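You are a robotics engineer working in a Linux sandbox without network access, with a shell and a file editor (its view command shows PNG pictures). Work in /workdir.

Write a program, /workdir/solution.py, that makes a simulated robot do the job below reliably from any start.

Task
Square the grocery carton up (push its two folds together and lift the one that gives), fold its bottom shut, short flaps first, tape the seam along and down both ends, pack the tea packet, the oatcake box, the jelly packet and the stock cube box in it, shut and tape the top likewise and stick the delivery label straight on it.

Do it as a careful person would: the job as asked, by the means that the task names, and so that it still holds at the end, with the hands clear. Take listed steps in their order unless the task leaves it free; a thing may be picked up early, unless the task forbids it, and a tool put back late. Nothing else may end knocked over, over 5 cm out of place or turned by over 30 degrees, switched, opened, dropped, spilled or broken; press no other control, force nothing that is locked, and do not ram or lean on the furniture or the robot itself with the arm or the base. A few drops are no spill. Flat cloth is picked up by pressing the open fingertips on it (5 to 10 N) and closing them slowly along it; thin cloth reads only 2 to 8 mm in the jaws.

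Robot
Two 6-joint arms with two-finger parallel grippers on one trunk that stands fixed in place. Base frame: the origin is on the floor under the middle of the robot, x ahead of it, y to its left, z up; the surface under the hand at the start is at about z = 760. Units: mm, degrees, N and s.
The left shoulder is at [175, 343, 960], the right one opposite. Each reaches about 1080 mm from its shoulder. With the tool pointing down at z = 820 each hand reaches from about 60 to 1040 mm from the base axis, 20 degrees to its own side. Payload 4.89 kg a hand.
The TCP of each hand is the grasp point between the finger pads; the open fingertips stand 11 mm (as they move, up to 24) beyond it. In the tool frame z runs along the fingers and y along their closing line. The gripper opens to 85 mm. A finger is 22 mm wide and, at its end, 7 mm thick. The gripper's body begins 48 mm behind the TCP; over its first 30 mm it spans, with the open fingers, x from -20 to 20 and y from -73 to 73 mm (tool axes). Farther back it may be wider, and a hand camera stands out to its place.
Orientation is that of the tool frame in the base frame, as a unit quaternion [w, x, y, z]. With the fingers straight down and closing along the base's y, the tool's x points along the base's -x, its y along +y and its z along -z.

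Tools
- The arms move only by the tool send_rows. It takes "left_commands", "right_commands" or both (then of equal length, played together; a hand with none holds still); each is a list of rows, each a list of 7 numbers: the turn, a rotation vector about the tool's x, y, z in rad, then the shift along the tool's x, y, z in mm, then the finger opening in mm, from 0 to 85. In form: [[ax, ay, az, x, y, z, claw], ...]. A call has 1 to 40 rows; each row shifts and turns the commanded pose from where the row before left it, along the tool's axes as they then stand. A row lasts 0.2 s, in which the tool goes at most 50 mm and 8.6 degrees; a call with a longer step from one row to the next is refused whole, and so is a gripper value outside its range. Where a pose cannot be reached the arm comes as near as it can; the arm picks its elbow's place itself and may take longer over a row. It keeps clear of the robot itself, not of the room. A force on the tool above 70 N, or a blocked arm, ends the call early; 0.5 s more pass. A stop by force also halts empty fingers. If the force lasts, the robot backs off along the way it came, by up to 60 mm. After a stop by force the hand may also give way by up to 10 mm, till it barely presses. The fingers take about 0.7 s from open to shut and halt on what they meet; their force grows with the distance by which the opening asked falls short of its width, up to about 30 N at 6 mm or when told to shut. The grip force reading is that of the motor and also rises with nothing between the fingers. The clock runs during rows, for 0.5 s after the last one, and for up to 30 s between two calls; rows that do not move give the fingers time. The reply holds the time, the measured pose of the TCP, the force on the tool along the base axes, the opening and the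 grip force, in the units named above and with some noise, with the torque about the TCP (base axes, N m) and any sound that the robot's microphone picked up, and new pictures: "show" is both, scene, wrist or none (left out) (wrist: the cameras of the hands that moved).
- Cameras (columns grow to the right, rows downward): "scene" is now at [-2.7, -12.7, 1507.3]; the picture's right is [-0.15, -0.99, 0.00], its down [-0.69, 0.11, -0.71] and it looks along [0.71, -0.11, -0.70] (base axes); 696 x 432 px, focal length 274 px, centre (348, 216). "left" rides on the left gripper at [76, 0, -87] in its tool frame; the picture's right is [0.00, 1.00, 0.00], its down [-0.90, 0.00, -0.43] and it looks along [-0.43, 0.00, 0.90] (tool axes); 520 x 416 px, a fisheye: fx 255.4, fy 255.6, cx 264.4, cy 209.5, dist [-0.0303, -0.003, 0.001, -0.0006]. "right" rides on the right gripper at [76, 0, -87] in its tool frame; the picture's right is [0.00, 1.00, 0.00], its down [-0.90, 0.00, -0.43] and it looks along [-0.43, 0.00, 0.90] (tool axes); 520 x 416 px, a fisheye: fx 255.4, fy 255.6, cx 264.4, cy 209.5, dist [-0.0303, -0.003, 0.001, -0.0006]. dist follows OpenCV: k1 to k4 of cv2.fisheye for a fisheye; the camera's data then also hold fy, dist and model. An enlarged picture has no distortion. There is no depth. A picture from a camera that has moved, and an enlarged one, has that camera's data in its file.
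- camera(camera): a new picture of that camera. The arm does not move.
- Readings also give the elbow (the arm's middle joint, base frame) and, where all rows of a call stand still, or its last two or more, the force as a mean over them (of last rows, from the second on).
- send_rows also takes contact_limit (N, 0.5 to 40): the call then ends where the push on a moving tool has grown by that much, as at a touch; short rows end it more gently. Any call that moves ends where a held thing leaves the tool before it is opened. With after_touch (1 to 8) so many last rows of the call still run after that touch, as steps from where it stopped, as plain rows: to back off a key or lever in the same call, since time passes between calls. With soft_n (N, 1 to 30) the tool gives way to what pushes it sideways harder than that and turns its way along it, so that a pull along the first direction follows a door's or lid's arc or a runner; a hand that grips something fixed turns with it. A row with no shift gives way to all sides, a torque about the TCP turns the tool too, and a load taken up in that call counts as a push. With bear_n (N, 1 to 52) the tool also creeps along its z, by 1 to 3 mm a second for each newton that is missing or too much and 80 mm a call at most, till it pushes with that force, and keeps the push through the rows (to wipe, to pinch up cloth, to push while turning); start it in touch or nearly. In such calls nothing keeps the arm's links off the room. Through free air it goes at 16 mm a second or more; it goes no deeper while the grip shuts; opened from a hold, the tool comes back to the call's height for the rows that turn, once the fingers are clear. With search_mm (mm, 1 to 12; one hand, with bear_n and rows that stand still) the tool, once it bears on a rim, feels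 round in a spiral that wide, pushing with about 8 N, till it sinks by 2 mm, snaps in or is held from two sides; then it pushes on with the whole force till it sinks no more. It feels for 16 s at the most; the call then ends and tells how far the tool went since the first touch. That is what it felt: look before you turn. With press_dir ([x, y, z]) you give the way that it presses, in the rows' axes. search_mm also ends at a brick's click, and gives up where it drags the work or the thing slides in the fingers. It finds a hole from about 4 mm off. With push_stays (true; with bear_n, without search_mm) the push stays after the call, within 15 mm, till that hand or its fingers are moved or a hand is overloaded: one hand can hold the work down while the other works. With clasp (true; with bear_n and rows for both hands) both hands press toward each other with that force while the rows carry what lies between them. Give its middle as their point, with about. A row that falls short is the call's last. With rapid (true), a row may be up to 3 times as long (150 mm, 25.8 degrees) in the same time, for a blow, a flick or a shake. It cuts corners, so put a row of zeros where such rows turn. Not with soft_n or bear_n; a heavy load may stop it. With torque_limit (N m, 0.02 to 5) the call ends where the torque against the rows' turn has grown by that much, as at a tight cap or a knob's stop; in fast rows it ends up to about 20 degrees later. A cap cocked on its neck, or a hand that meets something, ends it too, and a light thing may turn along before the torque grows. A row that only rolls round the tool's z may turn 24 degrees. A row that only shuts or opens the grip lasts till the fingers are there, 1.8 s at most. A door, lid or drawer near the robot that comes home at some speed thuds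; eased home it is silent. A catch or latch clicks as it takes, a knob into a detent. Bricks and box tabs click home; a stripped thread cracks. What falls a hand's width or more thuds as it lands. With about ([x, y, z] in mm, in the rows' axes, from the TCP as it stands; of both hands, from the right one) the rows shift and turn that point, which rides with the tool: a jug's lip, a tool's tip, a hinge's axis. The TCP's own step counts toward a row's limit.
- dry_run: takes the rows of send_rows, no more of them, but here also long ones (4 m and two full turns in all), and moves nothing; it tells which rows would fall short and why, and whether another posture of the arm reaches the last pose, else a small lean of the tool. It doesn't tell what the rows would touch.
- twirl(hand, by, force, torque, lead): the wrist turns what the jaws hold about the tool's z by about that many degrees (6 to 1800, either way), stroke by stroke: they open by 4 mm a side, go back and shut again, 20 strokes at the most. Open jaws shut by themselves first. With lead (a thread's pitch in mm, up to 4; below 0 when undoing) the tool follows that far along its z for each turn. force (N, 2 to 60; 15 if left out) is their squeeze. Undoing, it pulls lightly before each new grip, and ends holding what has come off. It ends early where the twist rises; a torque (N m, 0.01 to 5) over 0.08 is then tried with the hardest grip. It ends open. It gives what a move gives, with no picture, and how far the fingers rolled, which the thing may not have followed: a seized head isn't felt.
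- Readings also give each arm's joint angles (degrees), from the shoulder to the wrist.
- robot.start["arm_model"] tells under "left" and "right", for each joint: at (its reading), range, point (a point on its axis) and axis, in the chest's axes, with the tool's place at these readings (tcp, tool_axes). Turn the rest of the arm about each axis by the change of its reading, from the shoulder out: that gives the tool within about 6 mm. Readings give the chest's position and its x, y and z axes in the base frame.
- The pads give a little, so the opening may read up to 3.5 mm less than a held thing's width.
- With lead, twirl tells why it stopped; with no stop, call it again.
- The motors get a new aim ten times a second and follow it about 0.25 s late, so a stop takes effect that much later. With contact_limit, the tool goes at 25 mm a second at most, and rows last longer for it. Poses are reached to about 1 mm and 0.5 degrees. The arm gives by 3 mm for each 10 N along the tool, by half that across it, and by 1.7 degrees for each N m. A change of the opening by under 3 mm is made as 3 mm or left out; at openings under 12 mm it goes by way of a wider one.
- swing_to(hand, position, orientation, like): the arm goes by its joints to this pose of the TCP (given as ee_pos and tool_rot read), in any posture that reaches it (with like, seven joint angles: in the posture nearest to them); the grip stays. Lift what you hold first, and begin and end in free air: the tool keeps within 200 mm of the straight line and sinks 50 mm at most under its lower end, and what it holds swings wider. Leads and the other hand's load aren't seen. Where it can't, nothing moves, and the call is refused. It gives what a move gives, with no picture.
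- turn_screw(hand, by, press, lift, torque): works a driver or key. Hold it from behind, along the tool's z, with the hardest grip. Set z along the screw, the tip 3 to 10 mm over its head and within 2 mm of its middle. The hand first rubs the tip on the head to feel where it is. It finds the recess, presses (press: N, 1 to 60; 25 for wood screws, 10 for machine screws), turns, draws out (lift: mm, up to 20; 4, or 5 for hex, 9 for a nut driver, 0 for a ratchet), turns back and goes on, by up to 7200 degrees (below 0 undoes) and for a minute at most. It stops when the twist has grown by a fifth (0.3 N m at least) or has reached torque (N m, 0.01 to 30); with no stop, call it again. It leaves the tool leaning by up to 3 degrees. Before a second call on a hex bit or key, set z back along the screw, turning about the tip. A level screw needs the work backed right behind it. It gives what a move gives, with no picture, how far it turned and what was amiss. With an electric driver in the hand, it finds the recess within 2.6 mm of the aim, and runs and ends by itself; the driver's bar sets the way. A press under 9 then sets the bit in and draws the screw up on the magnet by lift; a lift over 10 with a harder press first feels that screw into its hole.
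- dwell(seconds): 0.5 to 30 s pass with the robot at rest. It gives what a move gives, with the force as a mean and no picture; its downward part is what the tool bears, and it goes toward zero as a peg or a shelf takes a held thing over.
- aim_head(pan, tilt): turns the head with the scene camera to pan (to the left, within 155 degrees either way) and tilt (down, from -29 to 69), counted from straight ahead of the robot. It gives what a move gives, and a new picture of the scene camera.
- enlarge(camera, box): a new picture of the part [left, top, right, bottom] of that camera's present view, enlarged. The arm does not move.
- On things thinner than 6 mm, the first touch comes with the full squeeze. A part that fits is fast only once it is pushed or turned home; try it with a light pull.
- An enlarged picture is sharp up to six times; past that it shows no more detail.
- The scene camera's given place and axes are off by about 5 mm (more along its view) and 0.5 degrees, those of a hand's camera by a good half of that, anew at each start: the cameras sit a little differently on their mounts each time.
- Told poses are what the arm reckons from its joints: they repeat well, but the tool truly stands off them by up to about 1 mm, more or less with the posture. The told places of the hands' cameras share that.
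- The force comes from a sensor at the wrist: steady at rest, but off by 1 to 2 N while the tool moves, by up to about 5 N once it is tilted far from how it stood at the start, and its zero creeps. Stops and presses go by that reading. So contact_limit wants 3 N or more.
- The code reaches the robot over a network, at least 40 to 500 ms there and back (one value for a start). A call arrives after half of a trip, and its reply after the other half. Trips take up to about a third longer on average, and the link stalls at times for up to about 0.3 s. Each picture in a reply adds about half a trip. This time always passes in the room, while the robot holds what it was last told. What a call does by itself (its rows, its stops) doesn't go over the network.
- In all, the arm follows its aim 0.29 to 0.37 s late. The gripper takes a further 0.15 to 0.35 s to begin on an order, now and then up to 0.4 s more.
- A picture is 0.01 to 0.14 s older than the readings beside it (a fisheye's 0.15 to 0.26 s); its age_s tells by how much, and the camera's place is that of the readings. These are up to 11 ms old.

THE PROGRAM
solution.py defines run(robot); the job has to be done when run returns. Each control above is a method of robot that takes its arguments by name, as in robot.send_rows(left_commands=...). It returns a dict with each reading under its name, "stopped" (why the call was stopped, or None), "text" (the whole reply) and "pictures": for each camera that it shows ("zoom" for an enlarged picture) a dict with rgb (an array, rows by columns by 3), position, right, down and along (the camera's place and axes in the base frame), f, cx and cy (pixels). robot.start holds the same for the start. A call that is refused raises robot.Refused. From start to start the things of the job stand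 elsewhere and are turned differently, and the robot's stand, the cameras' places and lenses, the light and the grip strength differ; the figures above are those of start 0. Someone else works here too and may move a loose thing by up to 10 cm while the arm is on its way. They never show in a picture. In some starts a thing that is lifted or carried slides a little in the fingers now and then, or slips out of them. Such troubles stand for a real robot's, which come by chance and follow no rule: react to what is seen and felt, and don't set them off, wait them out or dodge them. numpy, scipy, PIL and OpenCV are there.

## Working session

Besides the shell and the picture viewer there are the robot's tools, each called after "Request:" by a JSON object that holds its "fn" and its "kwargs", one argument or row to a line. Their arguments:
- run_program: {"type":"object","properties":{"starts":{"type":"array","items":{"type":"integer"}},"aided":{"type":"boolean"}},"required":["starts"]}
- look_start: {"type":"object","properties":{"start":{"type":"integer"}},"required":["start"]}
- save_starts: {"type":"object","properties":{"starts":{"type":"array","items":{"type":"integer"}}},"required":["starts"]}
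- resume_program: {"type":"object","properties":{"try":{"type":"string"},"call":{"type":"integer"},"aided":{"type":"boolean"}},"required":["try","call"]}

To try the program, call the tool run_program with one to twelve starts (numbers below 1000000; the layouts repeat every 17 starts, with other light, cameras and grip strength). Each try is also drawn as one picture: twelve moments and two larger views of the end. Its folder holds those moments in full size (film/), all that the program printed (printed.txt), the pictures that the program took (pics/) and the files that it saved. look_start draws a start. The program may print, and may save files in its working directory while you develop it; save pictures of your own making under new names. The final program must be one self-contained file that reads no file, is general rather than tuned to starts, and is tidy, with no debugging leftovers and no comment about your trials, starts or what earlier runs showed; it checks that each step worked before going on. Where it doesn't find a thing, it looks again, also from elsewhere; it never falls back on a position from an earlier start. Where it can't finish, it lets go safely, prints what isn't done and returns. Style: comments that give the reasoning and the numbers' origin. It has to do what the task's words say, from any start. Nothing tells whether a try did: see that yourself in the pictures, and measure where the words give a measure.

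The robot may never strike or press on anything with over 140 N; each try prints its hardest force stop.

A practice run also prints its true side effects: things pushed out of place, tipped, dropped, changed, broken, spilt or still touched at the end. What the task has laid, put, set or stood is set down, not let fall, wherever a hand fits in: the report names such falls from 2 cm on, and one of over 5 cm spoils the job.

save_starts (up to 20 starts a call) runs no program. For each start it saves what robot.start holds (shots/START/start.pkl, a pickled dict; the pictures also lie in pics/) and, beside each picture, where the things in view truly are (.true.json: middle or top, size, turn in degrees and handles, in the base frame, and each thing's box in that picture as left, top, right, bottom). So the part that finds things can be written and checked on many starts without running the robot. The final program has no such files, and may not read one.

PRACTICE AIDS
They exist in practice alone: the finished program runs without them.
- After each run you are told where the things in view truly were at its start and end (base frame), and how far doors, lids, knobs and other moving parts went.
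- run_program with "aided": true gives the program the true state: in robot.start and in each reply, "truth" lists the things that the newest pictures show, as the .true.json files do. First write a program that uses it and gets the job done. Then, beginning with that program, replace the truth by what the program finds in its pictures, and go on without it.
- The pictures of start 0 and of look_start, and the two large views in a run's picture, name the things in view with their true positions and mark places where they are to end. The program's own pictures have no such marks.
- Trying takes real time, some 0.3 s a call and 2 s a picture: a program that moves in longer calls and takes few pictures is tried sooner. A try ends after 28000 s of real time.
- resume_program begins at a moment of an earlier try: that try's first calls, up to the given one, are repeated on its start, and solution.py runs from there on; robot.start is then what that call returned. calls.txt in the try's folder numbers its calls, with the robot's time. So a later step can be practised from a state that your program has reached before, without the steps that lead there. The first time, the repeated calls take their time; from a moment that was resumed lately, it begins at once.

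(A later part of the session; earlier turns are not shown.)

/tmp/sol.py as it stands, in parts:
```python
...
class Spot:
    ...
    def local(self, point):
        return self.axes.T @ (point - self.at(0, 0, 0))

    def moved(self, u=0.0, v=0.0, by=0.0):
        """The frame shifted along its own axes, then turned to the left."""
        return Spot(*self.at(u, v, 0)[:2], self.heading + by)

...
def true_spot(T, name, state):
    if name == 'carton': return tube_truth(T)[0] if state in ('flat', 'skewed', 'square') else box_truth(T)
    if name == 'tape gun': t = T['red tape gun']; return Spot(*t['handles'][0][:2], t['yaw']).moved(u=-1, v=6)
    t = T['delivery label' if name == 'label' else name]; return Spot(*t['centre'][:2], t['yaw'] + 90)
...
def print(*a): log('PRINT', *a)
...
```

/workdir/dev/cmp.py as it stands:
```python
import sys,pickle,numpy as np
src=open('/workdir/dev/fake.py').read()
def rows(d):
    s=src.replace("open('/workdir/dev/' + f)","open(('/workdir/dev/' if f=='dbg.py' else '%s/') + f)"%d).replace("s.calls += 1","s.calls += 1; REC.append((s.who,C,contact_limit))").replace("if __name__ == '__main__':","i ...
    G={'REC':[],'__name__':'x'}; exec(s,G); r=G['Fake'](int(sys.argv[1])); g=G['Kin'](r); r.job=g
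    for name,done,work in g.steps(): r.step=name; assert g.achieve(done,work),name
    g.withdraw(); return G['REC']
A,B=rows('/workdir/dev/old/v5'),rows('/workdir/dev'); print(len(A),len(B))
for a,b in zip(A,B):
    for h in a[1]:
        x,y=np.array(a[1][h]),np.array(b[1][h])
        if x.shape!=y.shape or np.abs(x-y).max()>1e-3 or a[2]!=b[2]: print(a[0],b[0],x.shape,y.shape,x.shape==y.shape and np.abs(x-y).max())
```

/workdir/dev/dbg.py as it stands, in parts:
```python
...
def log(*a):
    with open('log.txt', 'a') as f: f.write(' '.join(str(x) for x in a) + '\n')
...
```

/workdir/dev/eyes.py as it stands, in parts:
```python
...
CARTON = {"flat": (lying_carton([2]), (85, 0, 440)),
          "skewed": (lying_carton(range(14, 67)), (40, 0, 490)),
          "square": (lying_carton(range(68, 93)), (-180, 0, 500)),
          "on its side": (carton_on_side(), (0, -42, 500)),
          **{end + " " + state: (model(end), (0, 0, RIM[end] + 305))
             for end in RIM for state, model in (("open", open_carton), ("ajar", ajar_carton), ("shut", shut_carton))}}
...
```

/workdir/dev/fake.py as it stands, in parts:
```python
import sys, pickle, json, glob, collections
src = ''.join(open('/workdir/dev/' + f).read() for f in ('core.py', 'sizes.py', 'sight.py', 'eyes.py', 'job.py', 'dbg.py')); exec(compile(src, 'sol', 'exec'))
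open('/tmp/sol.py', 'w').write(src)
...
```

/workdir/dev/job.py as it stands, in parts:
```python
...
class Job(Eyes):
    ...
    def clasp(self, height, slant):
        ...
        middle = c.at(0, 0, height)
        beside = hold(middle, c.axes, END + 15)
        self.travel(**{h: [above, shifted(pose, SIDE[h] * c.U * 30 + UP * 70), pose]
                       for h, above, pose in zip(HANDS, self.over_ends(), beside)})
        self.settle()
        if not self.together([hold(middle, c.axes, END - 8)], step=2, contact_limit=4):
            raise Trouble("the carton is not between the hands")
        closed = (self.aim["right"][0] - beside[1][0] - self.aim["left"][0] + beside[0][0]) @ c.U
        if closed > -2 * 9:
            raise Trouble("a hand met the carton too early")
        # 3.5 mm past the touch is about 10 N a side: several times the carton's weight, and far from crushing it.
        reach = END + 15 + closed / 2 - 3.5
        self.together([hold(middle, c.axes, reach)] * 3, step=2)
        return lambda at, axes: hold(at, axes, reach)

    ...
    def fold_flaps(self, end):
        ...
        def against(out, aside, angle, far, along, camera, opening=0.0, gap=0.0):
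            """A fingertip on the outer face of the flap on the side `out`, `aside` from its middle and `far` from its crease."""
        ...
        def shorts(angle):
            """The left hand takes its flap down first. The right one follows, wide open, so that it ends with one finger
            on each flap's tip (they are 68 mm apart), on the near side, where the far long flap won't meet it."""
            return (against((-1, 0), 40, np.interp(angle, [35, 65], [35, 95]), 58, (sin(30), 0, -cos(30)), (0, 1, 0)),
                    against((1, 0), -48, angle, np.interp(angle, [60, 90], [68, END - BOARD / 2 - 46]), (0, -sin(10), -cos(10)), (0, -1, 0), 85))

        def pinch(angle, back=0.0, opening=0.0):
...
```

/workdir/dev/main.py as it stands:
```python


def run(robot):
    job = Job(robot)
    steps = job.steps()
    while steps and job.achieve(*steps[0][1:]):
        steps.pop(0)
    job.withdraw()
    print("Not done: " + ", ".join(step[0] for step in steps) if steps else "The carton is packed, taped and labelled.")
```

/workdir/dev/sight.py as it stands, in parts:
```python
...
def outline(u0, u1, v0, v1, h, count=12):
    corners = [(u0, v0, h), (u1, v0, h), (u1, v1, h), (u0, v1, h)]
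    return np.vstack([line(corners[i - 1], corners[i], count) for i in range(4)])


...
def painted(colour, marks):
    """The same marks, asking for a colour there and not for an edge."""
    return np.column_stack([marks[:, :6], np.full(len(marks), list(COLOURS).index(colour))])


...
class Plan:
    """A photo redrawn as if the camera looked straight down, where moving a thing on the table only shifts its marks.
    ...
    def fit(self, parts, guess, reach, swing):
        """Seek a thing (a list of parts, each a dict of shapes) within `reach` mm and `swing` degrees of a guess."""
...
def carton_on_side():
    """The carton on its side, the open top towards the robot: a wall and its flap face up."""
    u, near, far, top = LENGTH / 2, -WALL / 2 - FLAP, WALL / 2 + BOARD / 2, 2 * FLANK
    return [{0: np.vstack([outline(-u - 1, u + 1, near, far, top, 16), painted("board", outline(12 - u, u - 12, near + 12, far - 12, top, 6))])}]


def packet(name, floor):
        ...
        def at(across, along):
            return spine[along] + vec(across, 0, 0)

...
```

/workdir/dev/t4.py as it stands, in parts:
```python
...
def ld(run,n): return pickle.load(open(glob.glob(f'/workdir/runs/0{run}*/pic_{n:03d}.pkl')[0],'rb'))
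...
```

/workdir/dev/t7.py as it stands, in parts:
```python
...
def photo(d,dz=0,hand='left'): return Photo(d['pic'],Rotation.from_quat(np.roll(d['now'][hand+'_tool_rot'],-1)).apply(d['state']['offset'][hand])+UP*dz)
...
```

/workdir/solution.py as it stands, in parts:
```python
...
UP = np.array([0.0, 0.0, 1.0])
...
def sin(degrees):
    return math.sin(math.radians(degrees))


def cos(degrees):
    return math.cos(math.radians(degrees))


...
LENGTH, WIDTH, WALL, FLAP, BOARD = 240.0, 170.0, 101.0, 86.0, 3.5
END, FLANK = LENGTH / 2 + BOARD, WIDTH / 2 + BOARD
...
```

```bash
cd /workdir/dev; python3 - <<'EOF'
def edit(name, pairs):
    s=open(name).read()
    for a,b in pairs:
        assert s.count(a)==1,(name,a,s.count(a)); s=s.replace(a,b)
    open(name,'w').write(s)
edit('sight.py',[('''    return [{0: np.vstack([outline(-u - 1, u + 1, near, far, top, 16), painted("board", outline(12 - u, u - 12, near + 12, far - 12, top, 6))])}]
''','''    return [{0: np.vstack([outline(-u - 1, u + 1, near, far, top, 16),
                           painted("board", outline(12 - u, u - 12, near + 12, far - 12, top, 6))])}]
''')])
edit('job.py',[('''            return (against((-1, 0), 40, np.interp(angle, [35, 65], [35, 95]), 58, (sin(30), 0, -cos(30)), (0, 1, 0)),
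                    against((1, 0), -48, angle, np.interp(angle, [60, 90], [68, END - BOARD / 2 - 46]), (0, -sin(10), -cos(10)), (0, -1, 0), 85))
''','''            lead, far = np.interp(angle, [35, 65], [35, 95]), np.interp(angle, [60, 90], [68, END - BOARD / 2 - (85 + 7) / 2])
            return (against((-1, 0), 40, lead, 58, (sin(30), 0, -cos(30)), (0, 1, 0)),
                    against((1, 0), -48, angle, far, (0, -sin(10), -cos(10)), (0, -1, 0), 85))
'''),
('''        if closed > -2 * 9:
            raise''','''        # Each hand had 15 mm to go; a look errs by less than 6.
        if closed / 2 > -9:
            raise''')])
EOF
python3 cmp.py 7 | head -3
cat > t16.py <<'EOF'
from t7 import *
import collections
np.set_printoptions(precision=2)
T=collections.defaultdict(list)
for tag in ('49_start4011','49_start2013','49_start18','49_start3022','49_start29','49_start1012','48_start8','48_start10'):
    did=collections.Counter()
    for l in open(f'/workdir/runs/0{tag}/log.txt'):
        if m:=re.match(r'(\d+) t0 (\S+).*camera',l): n=int(m[1])
        if m:=re.match(r'\s+SEEN carton (.*?)( err|$)',l):
            s=m[1]; did[s]+=1
            if did[s]!=(5 if s=='top open' else 1) or s not in('top open','bottom open','top ajar','bottom ajar','on its side','square'): continue
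            d=ld(tag,n); P=Plan(photo(d)); t=true_spot(d['truth'],'carton',s); e0=P.eye.copy()
            if 'open' in s:
                for dz in (-6,0,6):
                    P.eye=e0+UP*dz; r=P.fit(CARTON[s][0],t.moved(9,-7,3),110,24); T[s,dz].append([r.edges,*np.abs(t.local(r.spot.at(0,0,0))[:2]),abs(r.spot.heading-t.heading),r.shapes[0]+dz])
            else:
                r=P.fit(CARTON['top open' if s in('top ajar','on its side') else 'bottom open'][0],t,110,24); T['false on '+s,0].append([r.edges,r.colours,0,0,0])
for k,v in T.items(): v=np.array(v); print(k,'q %.2f..%.2f'%(v[:,0].min(),v[:,0].max()),v[:,1:4].max(0),v[:,4])
EOF
time python3 t16.py
```

```text
388 388
('false on square', 0) q 0.10..0.17 [1. 0. 0.] [0. 0. 0. 0. 0. 0. 0. 0.]
('bottom open', -6) q 0.53..0.62 [1.85 0.77 0.37] [-12.  -9.  -9. -12.  -9.  -9.  -9.  -9.]
('bottom open', 0) q 0.52..0.61 [1.95 0.69 0.3 ] [0. 3. 3. 3. 3. 3. 3. 3.]
('bottom open', 6) q 0.53..0.62 [1.98 0.9  0.32] [12. 15. 15. 12. 15. 12. 15. 15.]
('false on bottom ajar', 0) q 0.10..0.21 [1. 0. 0.] [0. 0. 0. 0. 0. 0. 0. 0.]
('false on on its side', 0) q 0.14..0.29 [1. 0. 0.] [0. 0. 0. 0. 0. 0. 0. 0.]
('top open', -6) q 0.51..0.61 [1.48 1.84 0.5 ] [-12. -12. -12. -12. -12. -12. -12. -12.]
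('top open', 0) q 0.50..0.61 [1.56 1.8  0.52] [0. 0. 0. 0. 0. 0. 0. 0.]
('top open', 6) q 0.52..0.60 [0.78 1.74 0.45] [12. 12. 12. 12. 12. 12. 12. 12.]
('false on top ajar', 0) q 0.11..0.21 [0.97 0.   0.  ] [0. 0. 0. 0. 0. 0. 0. 0.]
real	1m55.026s
user	1m43.488s
sys	0m5.858s
```

```bash
cd /workdir/dev; ./mk.sh core.py sizes.py sight.py eyes.py job.py main.py; mkdir -p old/v6; cp core.py sizes.py sight.py eyes.py job.py main.py old/v6/; wc -l ../solution.py; grep -n "open(\|pickle\|truth\|log(" ../solution.py
```

```text
1464 ../solution.py
```

Request:
{"fn": "run_program", "kwargs": {
  "starts": [5001,5004,5006,5008,5009,5011,5013,5014,70006,123463,456794,987654]
}}

```text
start 5001: the program ran to its end; ended at 1513 s after 549 calls; force stops 0; side effects: none; picture: runs/050_start5001/film.png
truly, at the start (base frame, mm): tea packet middle [637.0, 320.0, 784.0], turned -89.0 degrees; grocery carton inside top [698.0, 73.0, 848.0], turned -91.0 degrees; oatcake box middle [716.0, 319.0, 784.0], turned -93.0 degrees; jelly packet middle [795.0, 318.0, 778.0], turned -90.0 degrees; stock cube box middle [874.0, 317.0, 777.0], turned -94.0 degrees; delivery label middle [739.0, -523.0, 835.0], turned -89.0 degrees; grocery carton back bottom flap middle [646.0, -97.0, 772.0], turned to 0.0 degrees (shut 90.0, open 0.0); grocery carton back wall middle [740.0, -98.0, 772.0], turned to 178.0 degrees (shut 90.0, open 0.0); grocery carton front bottom flap middle [648.0, 73.0, 762.0], turned to 0.0 degrees (shut 90.0, open 0.0); grocery carton left bottom flap middle [653.0, 108.0, 769.0], turned to 0.0 degrees (shut 90.0, open 0.0); grocery tray middle [755.0, 318.0, 766.0], turned -91.0 degrees; grocery carton left wall middle [743.0, 107.0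, 769.0], turned to 2.0 degrees (shut 90.0, open 0.0); grocery carton back top flap middle [834.0, -99.0, 772.0], turned to 0.0 degrees (shut 90.0, open 0.0); red tape gun middle [758.0, -326.0, 789.0], turned -1.0 degrees; grocery carton front top flap middle [836.0, 71.0, 762.0], turned to 0.0 degrees (shut 90.0, open 0.0); grocery carton left top flap middle [832.0, 106.0, 769.0], turned to 0.0 degrees (shut 90.0, open 0.0)
truly, at the end (base frame, mm): grocery carton middle [766.0, 2.0, 812.0], turned -61.0 degrees; delivery label middle [652.0, -66.0, 865.0], turned 31.0 degrees; label feeder middle [765.0, -522.0, 797.0], turned -89.0 degrees; red tape gun middle [760.0, -327.0, 789.0], turned 3.0 degrees; grocery tray middle [755.0, 318.0, 766.0], turned -91.0 degrees; grocery carton right top flap middle [729.0, -111.0, 859.0], turned to 89.9 degrees (shut 90.0, open 0.0); grocery carton back top flap middle [654.0, -65.0, 863.0], turned to 90.1 degrees (shut 90.0, open 0.0); grocery carton right wall middle [751.0, -149.0, 812.0], turned to 88.8 degrees (shut 90.0, open 0.0); grocery carton back wall middle [616.0, -86.0, 812.0], turned to 91.2 degrees (shut 90.0, open 0.0); grocery carton left wall middle [632.0, 64.0, 812.0], turned to 88.8 degrees (shut 90.0, open 0.0)
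truly, parts that move: grocery carton back bottom flap turns from 90 (shut) to 0 (open) degrees: 0 at the start, -0.1 to 90.3 on the way, 90 at the end; grocery carton back wall turns from 90 (shut) to 0 (open) degrees: 178 at the start, 45 to 178 on the way, 91.2 at the end; grocery carton front bottom flap turns from 90 (shut) to 0 (open) degrees: 0 at the start, 0 to 90.3 on the way, 90 at the end; grocery carton left bottom flap turns from 90 (shut) to 0 (open) degrees: 0 at the start, -0.5 to 96.1 on the way, 89.7 at the end; grocery carton left wall turns from 90 (shut) to 0 (open) degrees: 2 at the start, 2 to 135 on the way, 88.8 at the end; grocery carton back top flap turns from 90 (shut) to 0 (open) degrees: 0 at the start, 0 to 90.3 on the way, 90.1 at the end; grocery carton front top flap turns from 90 (shut) to 0 (open) degrees: 0 at the start, -0.5 to 90.3 on the way, 90.2 at the end; grocery carton left top flap turns from 90 (shut) to 0 (open) degrees: 0 at the start, 0 to 95.6 on the way, 89.9 at the end
The carton is packed, taped and labelled.

start 5004: the program ran to its end; ended at 1383 s after 480 calls; force stops 0; side effects: none; picture: runs/050_start5004/film.png
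truly, at the start (base frame, mm): grocery carton middle [742.0, 72.0, 762.0], turned -91.0 degrees; tea packet middle [651.0, 322.0, 784.0], turned -91.0 degrees; grocery carton inside top [698.0, 73.0, 848.0], turned -91.0 degrees; oatcake box middle [730.0, 319.0, 784.0], turned -95.0 degrees; jelly packet middle [809.0, 315.0, 778.0], turned -92.0 degrees; stock cube box middle [888.0, 311.0, 777.0], turned -96.0 degrees; delivery label middle [718.0, -482.0, 835.0], turned -85.0 degrees; grocery carton back bottom flap middle [646.0, -97.0, 772.0], turned to 0.0 degrees (shut 90.0, open 0.0); grocery tray middle [770.0, 317.0, 766.0], turned -93.0 degrees; grocery carton back wall middle [740.0, -98.0, 772.0], turned to 178.0 degrees (shut 90.0, open 0.0); grocery carton front bottom flap middle [648.0, 73.0, 762.0], turned to 0.0 degrees (shut 90.0, open 0.0); grocery carton left bottom flap middle [653.0, 108.0, 769.0], turned to 0.0 degrees (shut 90.0, open 0.0); grocery carton left wall middle [743.0, 107.0, 769.0], turned to 2.0 degrees (shut 90.0, open 0.0); grocery carton back top flap middle [834.0, -99.0, 772.0], turned to 0.0 degrees (shut 90.0, open 0.0); red tape gun middle [758.0, -326.0, 789.0], turned -1.0 degrees; grocery carton left top flap middle [832.0, 106.0, 769.0], turned to 0.0 degrees (shut 90.0, open 0.0)
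truly, at the end (base frame, mm): grocery carton middle [787.0, 4.0, 812.0], turned -61.0 degrees; oatcake box middle [691.0, -5.0, 827.0], turned 120.0 degrees; jelly packet middle [748.0, -103.0, 781.0], turned -59.0 degrees; stock cube box middle [748.0, -102.0, 808.0], turned -60.0 degrees; delivery label middle [718.0, -482.0, 835.0], turned -85.0 degrees; label feeder middle [743.0, -480.0, 797.0], turned -85.0 degrees; grocery tray middle [770.0, 317.0, 766.0], turned -93.0 degrees; grocery carton back top flap middle [667.0, -67.0, 890.0], turned to 51.9 degrees (shut 90.0, open 0.0); red tape gun middle [856.0, -412.0, 788.0], turned 136.0 degrees; grocery carton right top flap middle [750.0, -109.0, 861.0], turned to 88.1 degrees (shut 90.0, open 0.0); grocery carton back wall middle [637.0, -84.0, 812.0], turned to 91.0 degrees (shut 90.0, open 0.0); grocery carton right wall middle [772.0, -146.0, 812.0], turned to 89.0 degrees (shut 90.0, open 0.0); grocery carton left wall middle [652.0, 66.0, 812.0], turned to 89.0 degrees (shut 90.0, open 0.0)
truly, parts that move: grocery carton back bottom flap turns from 90 (shut) to 0 (open) degrees: 0 at the start, 0 to 90.3 on the way, 90 at the end; grocery carton back wall turns from 90 (shut) to 0 (open) degrees: 178 at the start, 45 to 178 on the way, 91 at the end; grocery carton front bottom flap turns from 90 (shut) to 0 (open) degrees: 0 at the start, 0 to 90.3 on the way, 90 at the end; grocery carton left bottom flap turns from 90 (shut) to 0 (open) degrees: 0 at the start, 0 to 96.4 on the way, 89.7 at the end; grocery carton left wall turns from 90 (shut) to 0 (open) degrees: 2 at the start, 2 to 135 on the way, 89 at the end; grocery carton back top flap turns from 90 (shut) to 0 (open) degrees: 0 at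 the start, -0.1 to 90.1 on the way, 51.9 at the end; grocery carton left top flap turns from 90 (shut) to 0 (open) degrees: 0 at the start, 0 to 95.4 on the way, 87.7 at the end; grocery carton front top flap turns from 90 (shut) to 0 (open) degrees: 0 at the start, 0 to 90.1 on the way, 44.1 at the end
Trouble: the tape gun slipped out of the fingers
Trouble: the tape gun is nowhere to be seen
Trouble: the tape gun is nowhere to be seen
Trouble: the tape gun is nowhere to be seen
Not done: tape the top, stick the label on

start 5006: the program ran to its end; ended at 1449 s after 517 calls; force stops 0; side effects: none; picture: runs/050_start5006/film.png
truly, at the start (base frame, mm): tea packet middle [707.0, 249.0, 784.0], turned -89.0 degrees; grocery carton inside top [768.0, 2.0, 848.0], turned -91.0 degrees; oatcake box middle [786.0, 248.0, 784.0], turned -93.0 degrees; jelly packet middle [865.0, 247.0, 778.0], turned -90.0 degrees; stock cube box middle [944.0, 246.0, 777.0], turned -94.0 degrees; delivery label middle [869.0, -570.0, 835.0], turned -86.0 degrees; grocery carton back bottom flap middle [717.0, -168.0, 772.0], turned to 0.0 degrees (shut 90.0, open 0.0); grocery carton right bottom flap middle [720.0, -203.0, 765.0], turned to -0.0 degrees (shut 90.0, open 0.0); grocery carton back wall middle [811.0, -169.0, 772.0], turned to 178.0 degrees (shut 90.0, open 0.0); grocery carton front bottom flap middle [719.0, 2.0, 762.0], turned to 0.0 degrees (shut 90.0, open 0.0); grocery carton left bottom flap middle [723.0, 37.0, 769.0], turned to 0.0 degrees (shut 90.0, open 0.0)
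truly, at the end (base frame, mm): grocery carton middle [819.0, 3.0, 812.0], turned -61.0 degrees; delivery label middle [704.0, -64.0, 865.0], turned 31.0 degrees; red tape gun middle [830.0, -400.0, 789.0], turned -1.0 degrees; grocery carton back top flap middle [707.0, -64.0, 863.0], turned to 90.1 degrees (shut 90.0, open 0.0); grocery carton right top flap middle [782.0, -110.0, 859.0], turned to 90.0 degrees (shut 90.0, open 0.0); grocery carton back wall middle [669.0, -86.0, 812.0], turned to 91.4 degrees (shut 90.0, open 0.0)
truly, parts that move: grocery carton back bottom flap turns from 90 (shut) to 0 (open) degrees: 0 at the start, -0.4 to 90.3 on the way, 90 at the end; grocery carton right bottom flap turns from 90 (shut) to 0 (open) degrees: -0 at the start, -0 to 95.2 on the way, 89.7 at the end; grocery carton back wall turns from 90 (shut) to 0 (open) degrees: 178 at the start, 45 to 178 on the way, 91.4 at the end; grocery carton front bottom flap turns from 90 (shut) to 0 (open) degrees: 0 at the start, 0 to 90.3 on the way, 90 at the end; grocery carton left bottom flap turns from 90 (shut) to 0 (open) degrees: 0 at the start, 0 to 96 on the way, 89.7 at the end; grocery carton left wall turns from 90 (shut) to 0 (open) degrees: 2 at the start, 2 to 135 on the way, 88.6 at the end; grocery carton left top flap turns from 90 (shut) to 0 (open) degrees: 0 at the start, 0 to 95.6 on the way, 89.9 at the end; grocery carton front top flap turns from 90 (shut) to 0 (open) degrees: 0 at the start, 0 to 90.3 on the way, 90.2 at the end
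The carton is packed, taped and labelled.

start 5008: the program ran to its end; ended at 1527 s after 528 calls; force stops 0; side effects: none; picture: runs/050_start5008/film.png
truly, at the start (base frame, mm): tea packet middle [637.0, 320.0, 784.0], turned -89.0 degrees; grocery carton inside top [703.0, 94.0, 848.0], turned -99.0 degrees; oatcake box middle [716.0, 319.0, 784.0], turned -93.0 degrees; jelly packet middle [795.0, 318.0, 778.0], turned -90.0 degrees; stock cube box middle [874.0, 317.0, 777.0], turned -94.0 degrees; delivery label middle [709.0, -488.0, 835.0], turned -90.0 degrees; grocery carton back bottom flap middle [628.0, -66.0, 772.0], turned to 0.0 degrees (shut 90.0, open 0.0); grocery tray middle [755.0, 318.0, 766.0], turned -91.0 degrees; grocery carton back wall middle [720.0, -80.0, 772.0], turned to 178.0 degrees (shut 90.0, open 0.0); grocery carton left bottom flap middle [663.0, 136.0, 769.0], turned to 0.0 degrees (shut 90.0, open 0.0); grocery carton left wall middle [752.0, 122.0, 769.0], turned to 2.0 degrees (shut 90.0, open 0.0); grocery carton front bottom flap middle [654.0, 102.0, 762.0], turned to 0.0 degrees (shut 90.0, open 0.0); grocery carton back top flap middle [813.0, -95.0, 772.0], turned to 0.0 degrees (shut 90.0, open 0.0); red tape gun middle [758.0, -327.0, 789.0], turned -1.0 degrees; grocery carton left top flap middle [841.0, 108.0, 769.0], turned to 0.0 degrees (shut 90.0, open 0.0); grocery carton front top flap middle [839.0, 73.0, 762.0], turned to 0.0 degrees (shut 90.0, open 0.0)
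truly, at the end (base frame, mm): grocery carton middle [772.0, 2.0, 812.0], turned -61.0 degrees; delivery label middle [657.0, -65.0, 865.0], turned 29.0 degrees; label feeder middle [735.0, -488.0, 797.0], turned -90.0 degrees; red tape gun middle [757.0, -328.0, 789.0], turned 3.0 degrees; grocery tray middle [755.0, 318.0, 766.0], turned -91.0 degrees; grocery carton right top flap middle [734.0, -111.0, 859.0], turned to 90.0 degrees (shut 90.0, open 0.0); grocery carton back top flap middle [659.0, -65.0, 863.0], turned to 90.1 degrees (shut 90.0, open 0.0); grocery carton right wall middle [756.0, -148.0, 812.0], turned to 88.8 degrees (shut 90.0, open 0.0); grocery carton back wall middle [622.0, -86.0, 812.0], turned to 91.2 degrees (shut 90.0, open 0.0); grocery carton left wall middle [637.0, 65.0, 812.0], turned to 88.8 degrees (shut 90.0, open 0.0)
truly, parts that move: grocery carton back bottom flap turns from 90 (shut) to 0 (open) degrees: 0 at the start, 0 to 90.3 on the way, 90 at the end; grocery carton back wall turns from 90 (shut) to 0 (open) degrees: 178 at the start, 45 to 178 on the way, 91.2 at the end; grocery carton left bottom flap turns from 90 (shut) to 0 (open) degrees: 0 at the start, -0.5 to 97.6 on the way, 89.7 at the end; grocery carton left wall turns from 90 (shut) to 0 (open) degrees: 2 at the start, 2 to 135 on the way, 88.8 at the end; grocery carton front bottom flap turns from 90 (shut) to 0 (open) degrees: 0 at the start, 0 to 90.3 on the way, 90 at the end; grocery carton back top flap turns from 90 (shut) to 0 (open) degrees: 0 at the start, -0.1 to 90.3 on the way, 90.1 at the end; grocery carton left top flap turns from 90 (shut) to 0 (open) degrees: 0 at the start, 0 to 96.5 on the way, 90 at the end; grocery carton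 front top flap turns from 90 (shut) to 0 (open) degrees: 0 at the start, 0 to 90.3 on the way, 90.2 at the end
The carton is packed, taped and labelled.

start 5009: the program ran to its end; ended at 1475 s after 512 calls; force stops 0; side effects: none; picture: runs/050_start5009/film.png
truly, at the start (base frame, mm): tea packet middle [637.0, 249.0, 784.0], turned -89.0 degrees; grocery carton inside top [690.0, -2.0, 848.0], turned -92.0 degrees; oatcake box middle [716.0, 248.0, 784.0], turned -93.0 degrees; jelly packet middle [795.0, 247.0, 778.0], turned -90.0 degrees; stock cube box middle [874.0, 246.0, 777.0], turned -94.0 degrees; delivery label middle [660.0, -544.0, 835.0], turned -85.0 degrees; grocery carton back bottom flap middle [635.0, -170.0, 772.0], turned to 0.0 degrees (shut 90.0, open 0.0); grocery carton back wall middle [729.0, -173.0, 772.0], turned to 178.0 degrees (shut 90.0, open 0.0); grocery carton front bottom flap middle [641.0, 0.0, 762.0], turned to 0.0 degrees (shut 90.0, open 0.0); grocery carton left bottom flap middle [646.0, 34.0, 769.0], turned to 0.0 degrees (shut 90.0, open 0.0); grocery tray middle [755.0, 247.0, 766.0], turned -91.0 degrees; grocery carton back top flap middle [822.0, -177.0, 772.0], turned to 0.0 degrees (shut 90.0, open 0.0); grocery carton left wall middle [736.0, 31.0, 769.0], turned to 2.0 degrees (shut 90.0, open 0.0); red tape gun middle [758.0, -397.0, 789.0], turned -1.0 degrees
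truly, at the end (base frame, mm): grocery carton middle [774.0, 3.0, 812.0], turned -61.0 degrees; delivery label middle [660.0, -65.0, 865.0], turned 30.0 degrees; label feeder middle [686.0, -542.0, 797.0], turned -85.0 degrees; red tape gun middle [757.0, -401.0, 789.0], turned -1.0 degrees; grocery carton right top flap middle [737.0, -110.0, 859.0], turned to 89.9 degrees (shut 90.0, open 0.0); grocery tray middle [755.0, 247.0, 766.0], turned -91.0 degrees; grocery carton back top flap middle [662.0, -64.0, 863.0], turned to 90.1 degrees (shut 90.0, open 0.0); grocery carton back wall middle [624.0, -85.0, 812.0], turned to 91.2 degrees (shut 90.0, open 0.0); grocery carton right wall middle [759.0, -147.0, 812.0], turned to 88.8 degrees (shut 90.0, open 0.0); grocery carton left wall middle [639.0, 65.0, 812.0], turned to 88.8 degrees (shut 90.0, open 0.0)
truly, parts that move: grocery carton back bottom flap turns from 90 (shut) to 0 (open) degrees: 0 at the start, -0.7 to 90.3 on the way, 90 at the end; grocery carton back wall turns from 90 (shut) to 0 (open) degrees: 178 at the start, 45 to 178 on the way, 91.2 at the end; grocery carton front bottom flap turns from 90 (shut) to 0 (open) degrees: 0 at the start, 0 to 90.3 on the way, 90 at the end; grocery carton left bottom flap turns from 90 (shut) to 0 (open) degrees: 0 at the start, -0.5 to 95.8 on the way, 89.7 at the end; grocery carton back top flap turns from 90 (shut) to 0 (open) degrees: 0 at the start, 0 to 90.3 on the way, 90.1 at the end; grocery carton left wall turns from 90 (shut) to 0 (open) degrees: 2 at the start, 2 to 135 on the way, 88.8 at the end; grocery carton left top flap turns from 90 (shut) to 0 (open) degrees: 0 at the start, 0 to 95.8 on the way, 89.9 at the end; grocery carton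 front top flap turns from 90 (shut) to 0 (open) degrees: 0 at the start, -0.2 to 90.3 on the way, 90.2 at the end
The carton is packed, taped and labelled.

start 5011: the program ran to its end; ended at 1487 s after 515 calls; force stops 0; side effects: none; picture: runs/050_start5011/film.png
truly, at the start (base frame, mm): grocery carton middle [745.0, 53.0, 762.0], turned -101.0 degrees; tea packet middle [652.0, 318.0, 784.0], turned -89.0 degrees; grocery carton inside top [701.0, 62.0, 848.0], turned -101.0 degrees; oatcake box middle [731.0, 317.0, 784.0], turned -93.0 degrees; jelly packet middle [810.0, 316.0, 778.0], turned -90.0 degrees; stock cube box middle [889.0, 315.0, 777.0], turned -94.0 degrees; delivery label middle [716.0, -493.0, 835.0], turned -89.0 degrees; grocery carton back bottom flap middle [621.0, -96.0, 772.0], turned to 0.0 degrees (shut 90.0, open 0.0); grocery carton back wall middle [713.0, -113.0, 772.0], turned to 178.0 degrees (shut 90.0, open 0.0); grocery tray middle [771.0, 317.0, 766.0], turned -91.0 degrees; grocery carton back top flap middle [805.0, -131.0, 772.0], turned to 0.0 degrees (shut 90.0, open 0.0); grocery carton front bottom flap middle [653.0, 71.0, 762.0], turned to 0.0 degrees (shut 90.0, open 0.0); grocery carton left bottom flap middle [663.0, 105.0, 769.0], turned to 0.0 degrees (shut 90.0, open 0.0); grocery carton left wall middle [752.0, 88.0, 769.0], turned to 2.0 degrees (shut 90.0, open 0.0); red tape gun middle [758.0, -326.0, 789.0], turned -1.0 degrees; grocery carton front top flap middle [837.0, 36.0, 762.0], turned to 0.0 degrees (shut 90.0, open 0.0)
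truly, at the end (base frame, mm): grocery carton middle [788.0, 3.0, 812.0], turned -60.0 degrees; delivery label middle [675.0, -66.0, 865.0], turned 31.0 degrees; label feeder middle [742.0, -493.0, 797.0], turned -89.0 degrees; red tape gun middle [757.0, -325.0, 789.0], turned 3.0 degrees; grocery tray middle [771.0, 317.0, 766.0], turned -91.0 degrees; grocery carton right top flap middle [752.0, -110.0, 859.0], turned to 89.9 degrees (shut 90.0, open 0.0); grocery carton back top flap middle [676.0, -64.0, 863.0], turned to 90.1 degrees (shut 90.0, open 0.0); grocery carton back wall middle [638.0, -86.0, 812.0], turned to 90.7 degrees (shut 90.0, open 0.0); grocery carton right wall middle [774.0, -147.0, 812.0], turned to 89.3 degrees (shut 90.0, open 0.0)
truly, parts that move: grocery carton back bottom flap turns from 90 (shut) to 0 (open) degrees: 0 at the start, -0.1 to 90.3 on the way, 90 at the end; grocery carton back wall turns from 90 (shut) to 0 (open) degrees: 178 at the start, 45 to 178 on the way, 90.7 at the end; grocery carton back top flap turns from 90 (shut) to 0 (open) degrees: 0 at the start, -0.1 to 90.3 on the way, 90.1 at the end; grocery carton front bottom flap turns from 90 (shut) to 0 (open) degrees: 0 at the start, 0 to 90.3 on the way, 90 at the end; grocery carton left bottom flap turns from 90 (shut) to 0 (open) degrees: 0 at the start, 0 to 96.3 on the way, 89.7 at the end; grocery carton left wall turns from 90 (shut) to 0 (open) degrees: 2 at the start, 2 to 135 on the way, 89.3 at the end; grocery carton front top flap turns from 90 (shut) to 0 (open) degrees: 0 at the start, -0.1 to 90.3 on the way, 90.2 at the end; grocery carton left top flap turns from 90 (shut) to 0 (open) degrees: 0 at the start, 0 to 95.6 on the way,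 89.9 at the end
The carton is packed, taped and labelled.

start 5013: the program ran to its end; ended at 1483 s after 519 calls; force stops 0; side effects: none; picture: runs/050_start5013/film.png
truly, at the start (base frame, mm): tea packet middle [637.0, 320.0, 784.0], turned -89.0 degrees; grocery carton inside top [698.0, 72.0, 848.0], turned -91.0 degrees; oatcake box middle [716.0, 319.0, 784.0], turned -93.0 degrees; jelly packet middle [795.0, 318.0, 778.0], turned -90.0 degrees; stock cube box middle [874.0, 317.0, 777.0], turned -94.0 degrees; delivery label middle [719.0, -476.0, 835.0], turned -91.0 degrees; grocery carton right bottom flap middle [650.0, -132.0, 765.0], turned to -0.0 degrees (shut 90.0, open 0.0); grocery carton back bottom flap middle [646.0, -97.0, 772.0], turned to 0.0 degrees (shut 90.0, open 0.0); grocery carton back wall middle [740.0, -98.0, 772.0], turned to 178.0 degrees (shut 90.0, open 0.0); red tape gun middle [758.0, -327.0, 789.0], turned -1.0 degrees; grocery carton back top flap middle [834.0, -99.0, 772.0], turned to 0.0 degrees (shut 90.0, open 0.0); grocery tray middle [755.0, 318.0, 766.0], turned -91.0 degrees; label feeder middle [745.0, -477.0, 797.0], turned -91.0 degrees; grocery carton front bottom flap middle [648.0, 73.0, 762.0], turned to 0.0 degrees (shut 90.0, open 0.0); grocery carton left bottom flap middle [653.0, 108.0, 769.0], turned to 0.0 degrees (shut 90.0, open 0.0)
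truly, at the end (base frame, mm): grocery carton middle [776.0, 4.0, 812.0], turned -61.0 degrees; delivery label middle [663.0, -63.0, 865.0], turned 29.0 degrees; label feeder middle [745.0, -477.0, 797.0], turned -91.0 degrees; red tape gun middle [757.0, -326.0, 789.0], turned 3.0 degrees; grocery tray middle [755.0, 318.0, 766.0], turned -91.0 degrees; grocery carton right top flap middle [740.0, -109.0, 859.0], turned to 89.9 degrees (shut 90.0, open 0.0); grocery carton back top flap middle [665.0, -63.0, 863.0], turned to 90.1 degrees (shut 90.0, open 0.0); grocery carton back wall middle [627.0, -84.0, 812.0], turned to 91.3 degrees (shut 90.0, open 0.0); grocery carton right wall middle [762.0, -146.0, 812.0], turned to 88.7 degrees (shut 90.0, open 0.0); grocery carton left wall middle [642.0, 66.0, 812.0], turned to 88.7 degrees (shut 90.0, open 0.0)
truly, parts that move: grocery carton right bottom flap turns from 90 (shut) to 0 (open) degrees: -0 at the start, -0 to 95.4 on the way, 89.7 at the end; grocery carton back bottom flap turns from 90 (shut) to 0 (open) degrees: 0 at the start, -0.3 to 90.3 on the way, 90 at the end; grocery carton back wall turns from 90 (shut) to 0 (open) degrees: 178 at the start, 45 to 178 on the way, 91.3 at the end; grocery carton back top flap turns from 90 (shut) to 0 (open) degrees: 0 at the start, 0 to 90.3 on the way, 90.1 at the end; grocery carton front bottom flap turns from 90 (shut) to 0 (open) degrees: 0 at the start, 0 to 90.3 on the way, 90 at the end; grocery carton left bottom flap turns from 90 (shut) to 0 (open) degrees: 0 at the start, -0.3 to 97.5 on the way, 89.7 at the end; grocery carton left wall turns from 90 (shut) to 0 (open) degrees: 2 at the start, 2 to 135 on the way, 88.7 at the end; grocery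 carton left top flap turns from 90 (shut) to 0 (open) degrees: 0 at the start, 0 to 96.7 on the way, 89.9 at the end
The carton is packed, taped and labelled.

start 5014: the program ran to its end; ended at 1587 s after 531 calls; force stops 0; side effects: none; picture: runs/050_start5014/film.png
truly, at the start (base frame, mm): grocery carton middle [742.0, 72.0, 762.0], turned -91.0 degrees; tea packet middle [637.0, 320.0, 784.0], turned -89.0 degrees; grocery carton inside top [698.0, 73.0, 848.0], turned -91.0 degrees; oatcake box middle [716.0, 319.0, 784.0], turned -93.0 degrees; jelly packet middle [795.0, 318.0, 778.0], turned -90.0 degrees; stock cube box middle [874.0, 317.0, 777.0], turned -94.0 degrees; delivery label middle [719.0, -476.0, 835.0], turned -91.0 degrees; grocery carton back bottom flap middle [646.0, -97.0, 772.0], turned to 0.0 degrees (shut 90.0, open 0.0); grocery carton back wall middle [740.0, -98.0, 772.0], turned to 178.0 degrees (shut 90.0, open 0.0); grocery carton front bottom flap middle [648.0, 73.0, 762.0], turned to 0.0 degrees (shut 90.0, open 0.0); grocery carton left bottom flap middle [653.0, 108.0, 769.0], turned to 0.0 degrees (shut 90.0, open 0.0); grocery tray middle [755.0, 318.0, 766.0], turned -91.0 degrees; grocery carton left wall middle [743.0, 107.0, 769.0], turned to 2.0 degrees (shut 90.0, open 0.0); grocery carton back top flap middle [834.0, -99.0, 772.0], turned to 0.0 degrees (shut 90.0, open 0.0); red tape gun middle [758.0, -326.0, 789.0], turned -1.0 degrees; grocery carton front top flap middle [836.0, 71.0, 762.0], turned to 0.0 degrees (shut 90.0, open 0.0)
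truly, at the end (base frame, mm): grocery carton middle [771.0, 2.0, 812.0], turned -61.0 degrees; delivery label middle [657.0, -66.0, 865.0], turned 31.0 degrees; label feeder middle [745.0, -476.0, 797.0], turned -91.0 degrees; red tape gun middle [760.0, -325.0, 789.0], turned 3.0 degrees; grocery tray middle [755.0, 318.0, 766.0], turned -91.0 degrees; grocery carton right top flap middle [734.0, -111.0, 859.0], turned to 89.9 degrees (shut 90.0, open 0.0); grocery carton back top flap middle [659.0, -65.0, 863.0], turned to 90.1 degrees (shut 90.0, open 0.0); grocery carton right wall middle [756.0, -148.0, 812.0], turned to 88.8 degrees (shut 90.0, open 0.0); grocery carton back wall middle [621.0, -86.0, 812.0], turned to 91.2 degrees (shut 90.0, open 0.0); grocery carton left wall middle [636.0, 64.0, 812.0], turned to 88.8 degrees (shut 90.0, open 0.0)
truly, parts that move: grocery carton back bottom flap turns from 90 (shut) to 0 (open) degrees: 0 at the start, -0.3 to 90.3 on the way, 90 at the end; grocery carton back wall turns from 90 (shut) to 0 (open) degrees: 178 at the start, 45 to 178 on the way, 91.2 at the end; grocery carton front bottom flap turns from 90 (shut) to 0 (open) degrees: 0 at the start, 0 to 90.3 on the way, 90 at the end; grocery carton left bottom flap turns from 90 (shut) to 0 (open) degrees: 0 at the start, 0 to 96.9 on the way, 89.7 at the end; grocery carton left wall turns from 90 (shut) to 0 (open) degrees: 2 at the start, 2 to 135 on the way, 88.8 at the end; grocery carton back top flap turns from 90 (shut) to 0 (open) degrees: 0 at the start, -0.3 to 90.3 on the way, 90.1 at the end; grocery carton front top flap turns from 90 (shut) to 0 (open) degrees: 0 at the start, 0 to 90.3 on the way, 90.2 at the end; grocery carton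 left top flap turns from 90 (shut) to 0 (open) degrees: 0 at the start, 0 to 95.5 on the way, 89.9 at the end
The carton is packed, taped and labelled.

start 70006: the program ran to its end; ended at 1724 s after 594 calls; force stops 0; side effects: none; picture: runs/050_start70006/film.png
truly, at the start (base frame, mm): grocery carton middle [750.0, 15.0, 762.0], turned -96.0 degrees; tea packet middle [640.0, 247.0, 784.0], turned -88.0 degrees; grocery carton inside top [706.0, 19.0, 848.0], turned -96.0 degrees; oatcake box middle [719.0, 247.0, 784.0], turned -92.0 degrees; jelly packet middle [798.0, 246.0, 778.0], turned -89.0 degrees; stock cube box middle [877.0, 245.0, 777.0], turned -93.0 degrees; delivery label middle [674.0, -557.0, 835.0], turned -94.0 degrees; grocery carton back bottom flap middle [640.0, -145.0, 772.0], turned to 0.0 degrees (shut 90.0, open 0.0); grocery carton back wall middle [734.0, -154.0, 772.0], turned to 178.0 degrees (shut 90.0, open 0.0); grocery carton front bottom flap middle [657.0, 24.0, 762.0], turned to 0.0 degrees (shut 90.0, open 0.0); grocery carton left bottom flap middle [664.0, 59.0, 769.0], turned to 0.0 degrees (shut 90.0, open 0.0); grocery carton left wall middle [754.0, 50.0, 769.0], turned to 2.0 degrees (shut 90.0, open 0.0); grocery tray middle [758.0, 246.0, 766.0], turned -90.0 degrees; grocery carton back top flap middle [827.0, -163.0, 772.0], turned to 0.0 degrees (shut 90.0, open 0.0); grocery carton front top flap middle [844.0, 6.0, 762.0], turned to 0.0 degrees (shut 90.0, open 0.0); red tape gun middle [758.0, -397.0, 789.0], turned -1.0 degrees
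truly, at the end (base frame, mm): grocery carton middle [774.0, 4.0, 812.0], turned -60.0 degrees; delivery label middle [659.0, -63.0, 865.0], turned 30.0 degrees; label feeder middle [700.0, -559.0, 797.0], turned -94.0 degrees; red tape gun middle [761.0, -399.0, 789.0], turned -1.0 degrees; grocery carton right top flap middle [738.0, -109.0, 859.0], turned to 89.9 degrees (shut 90.0, open 0.0); grocery tray middle [758.0, 246.0, 766.0], turned -90.0 degrees; grocery carton back top flap middle [662.0, -63.0, 863.0], turned to 90.1 degrees (shut 90.0, open 0.0); grocery carton back wall middle [625.0, -84.0, 812.0], turned to 91.1 degrees (shut 90.0, open 0.0); grocery carton right wall middle [760.0, -146.0, 812.0], turned to 88.9 degrees (shut 90.0, open 0.0); grocery carton left wall middle [639.0, 66.0, 812.0], turned to 88.9 degrees (shut 90.0, open 0.0)
truly, parts that move: grocery carton back bottom flap turns from 90 (shut) to 0 (open) degrees: 0 at the start, -0.4 to 90.3 on the way, 90 at the end; grocery carton back wall turns from 90 (shut) to 0 (open) degrees: 178 at the start, 45 to 178 on the way, 91.1 at the end; grocery carton front bottom flap turns from 90 (shut) to 0 (open) degrees: 0 at the start, 0 to 90.3 on the way, 90 at the end; grocery carton left bottom flap turns from 90 (shut) to 0 (open) degrees: 0 at the start, 0 to 96.1 on the way, 89.7 at the end; grocery carton left wall turns from 90 (shut) to 0 (open) degrees: 2 at the start, 2 to 135 on the way, 88.9 at the end; grocery carton back top flap turns from 90 (shut) to 0 (open) degrees: 0 at the start, 0 to 90.3 on the way, 90.1 at the end; grocery carton front top flap turns from 90 (shut) to 0 (open) degrees: 0 at the start, -0.4 to 90.3 on the way, 90.2 at the end; grocery carton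 left top flap turns from 90 (shut) to 0 (open) degrees: 0 at the start, 0 to 95.7 on the way, 89.9 at the end
Trouble: the carton slipped out of the fingers
Trouble: the tape gun has turned too far in the fingers
The carton is packed, taped and labelled.

start 123463: the program ran to its end; ended at 1482 s after 520 calls; force stops 0; side effects: none; picture: runs/050_start123463/film.png
truly, at the start (base frame, mm): tea packet middle [719.0, 246.0, 784.0], turned -91.0 degrees; grocery carton inside top [759.0, -14.0, 848.0], turned -97.0 degrees; oatcake box middle [798.0, 243.0, 784.0], turned -95.0 degrees; jelly packet middle [877.0, 239.0, 778.0], turned -92.0 degrees; stock cube box middle [956.0, 235.0, 777.0], turned -96.0 degrees; delivery label middle [811.0, -553.0, 835.0], turned -96.0 degrees; grocery carton back bottom flap middle [689.0, -176.0, 772.0], turned to 0.0 degrees (shut 90.0, open 0.0); grocery tray middle [837.0, 241.0, 766.0], turned -93.0 degrees; grocery carton left bottom flap middle [719.0, 27.0, 769.0], turned to 0.0 degrees (shut 90.0, open 0.0); grocery carton back wall middle [782.0, -188.0, 772.0], turned to 178.0 degrees (shut 90.0, open 0.0); grocery carton front bottom flap middle [711.0, -8.0, 762.0], turned to 0.0 degrees (shut 90.0, open 0.0)
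truly, at the end (base frame, mm): grocery carton middle [819.0, 3.0, 812.0], turned -61.0 degrees; delivery label middle [705.0, -65.0, 865.0], turned 30.0 degrees; red tape gun middle [831.0, -398.0, 789.0], turned -1.0 degrees; grocery carton back top flap middle [707.0, -64.0, 863.0], turned to 90.1 degrees (shut 90.0, open 0.0); grocery carton right top flap middle [782.0, -110.0, 859.0], turned to 89.9 degrees (shut 90.0, open 0.0); grocery carton back wall middle [669.0, -85.0, 812.0], turned to 91.2 degrees (shut 90.0, open 0.0); label feeder middle [837.0, -556.0, 797.0], turned -96.0 degrees
truly, parts that move: grocery carton back bottom flap turns from 90 (shut) to 0 (open) degrees: 0 at the start, 0 to 90.3 on the way, 90 at the end; grocery carton left bottom flap turns from 90 (shut) to 0 (open) degrees: 0 at the start, -0.6 to 97.3 on the way, 89.7 at the end; grocery carton back wall turns from 90 (shut) to 0 (open) degrees: 178 at the start, 45 to 178 on the way, 91.2 at the end; grocery carton front bottom flap turns from 90 (shut) to 0 (open) degrees: 0 at the start, 0 to 90.3 on the way, 90 at the end; grocery carton left wall turns from 90 (shut) to 0 (open) degrees: 2 at the start, 2 to 135 on the way, 88.8 at the end; grocery carton left top flap turns from 90 (shut) to 0 (open) degrees: 0 at the start, 0 to 96 on the way, 89.9 at the end; grocery carton front top flap turns from 90 (shut) to 0 (open) degrees: 0 at the start, 0 to 90.3 on the way, 90.2 at the end; grocery carton back top flap turns from 90 (shut) to 0 (open) degrees: 0 at the start, -0.5 to 90.3 on the way, 90.1 at the end
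The carton is packed, taped and labelled.

start 456794: the program ran to its end; ended at 1528 s after 535 calls; force stops 0; side effects: none; picture: runs/050_start456794/film.png
truly, at the start (base frame, mm): grocery carton middle [749.0, -9.0, 762.0], turned -93.0 degrees; tea packet middle [648.0, 244.0, 784.0], turned -89.0 degrees; grocery carton inside top [704.0, -6.0, 848.0], turned -93.0 degrees; oatcake box middle [727.0, 242.0, 784.0], turned -93.0 degrees; jelly packet middle [806.0, 241.0, 778.0], turned -90.0 degrees; stock cube box middle [885.0, 239.0, 777.0], turned -94.0 degrees; delivery label middle [712.0, -591.0, 835.0], turned -92.0 degrees; grocery carton back bottom flap middle [647.0, -174.0, 772.0], turned to 0.0 degrees (shut 90.0, open 0.0); grocery carton back wall middle [741.0, -178.0, 772.0], turned to 178.0 degrees (shut 90.0, open 0.0); grocery carton front bottom flap middle [655.0, -4.0, 762.0], turned to 0.0 degrees (shut 90.0, open 0.0); grocery tray middle [766.0, 242.0, 766.0], turned -91.0 degrees; grocery carton left bottom flap middle [661.0, 31.0, 769.0], turned to 0.0 degrees (shut 90.0, open 0.0); grocery carton left wall middle [751.0, 26.0, 769.0], turned to 2.0 degrees (shut 90.0, open 0.0); grocery carton back top flap middle [834.0, -183.0, 772.0], turned to 0.0 degrees (shut 90.0, open 0.0); grocery carton front top flap middle [843.0, -13.0, 762.0], turned to 0.0 degrees (shut 90.0, open 0.0)
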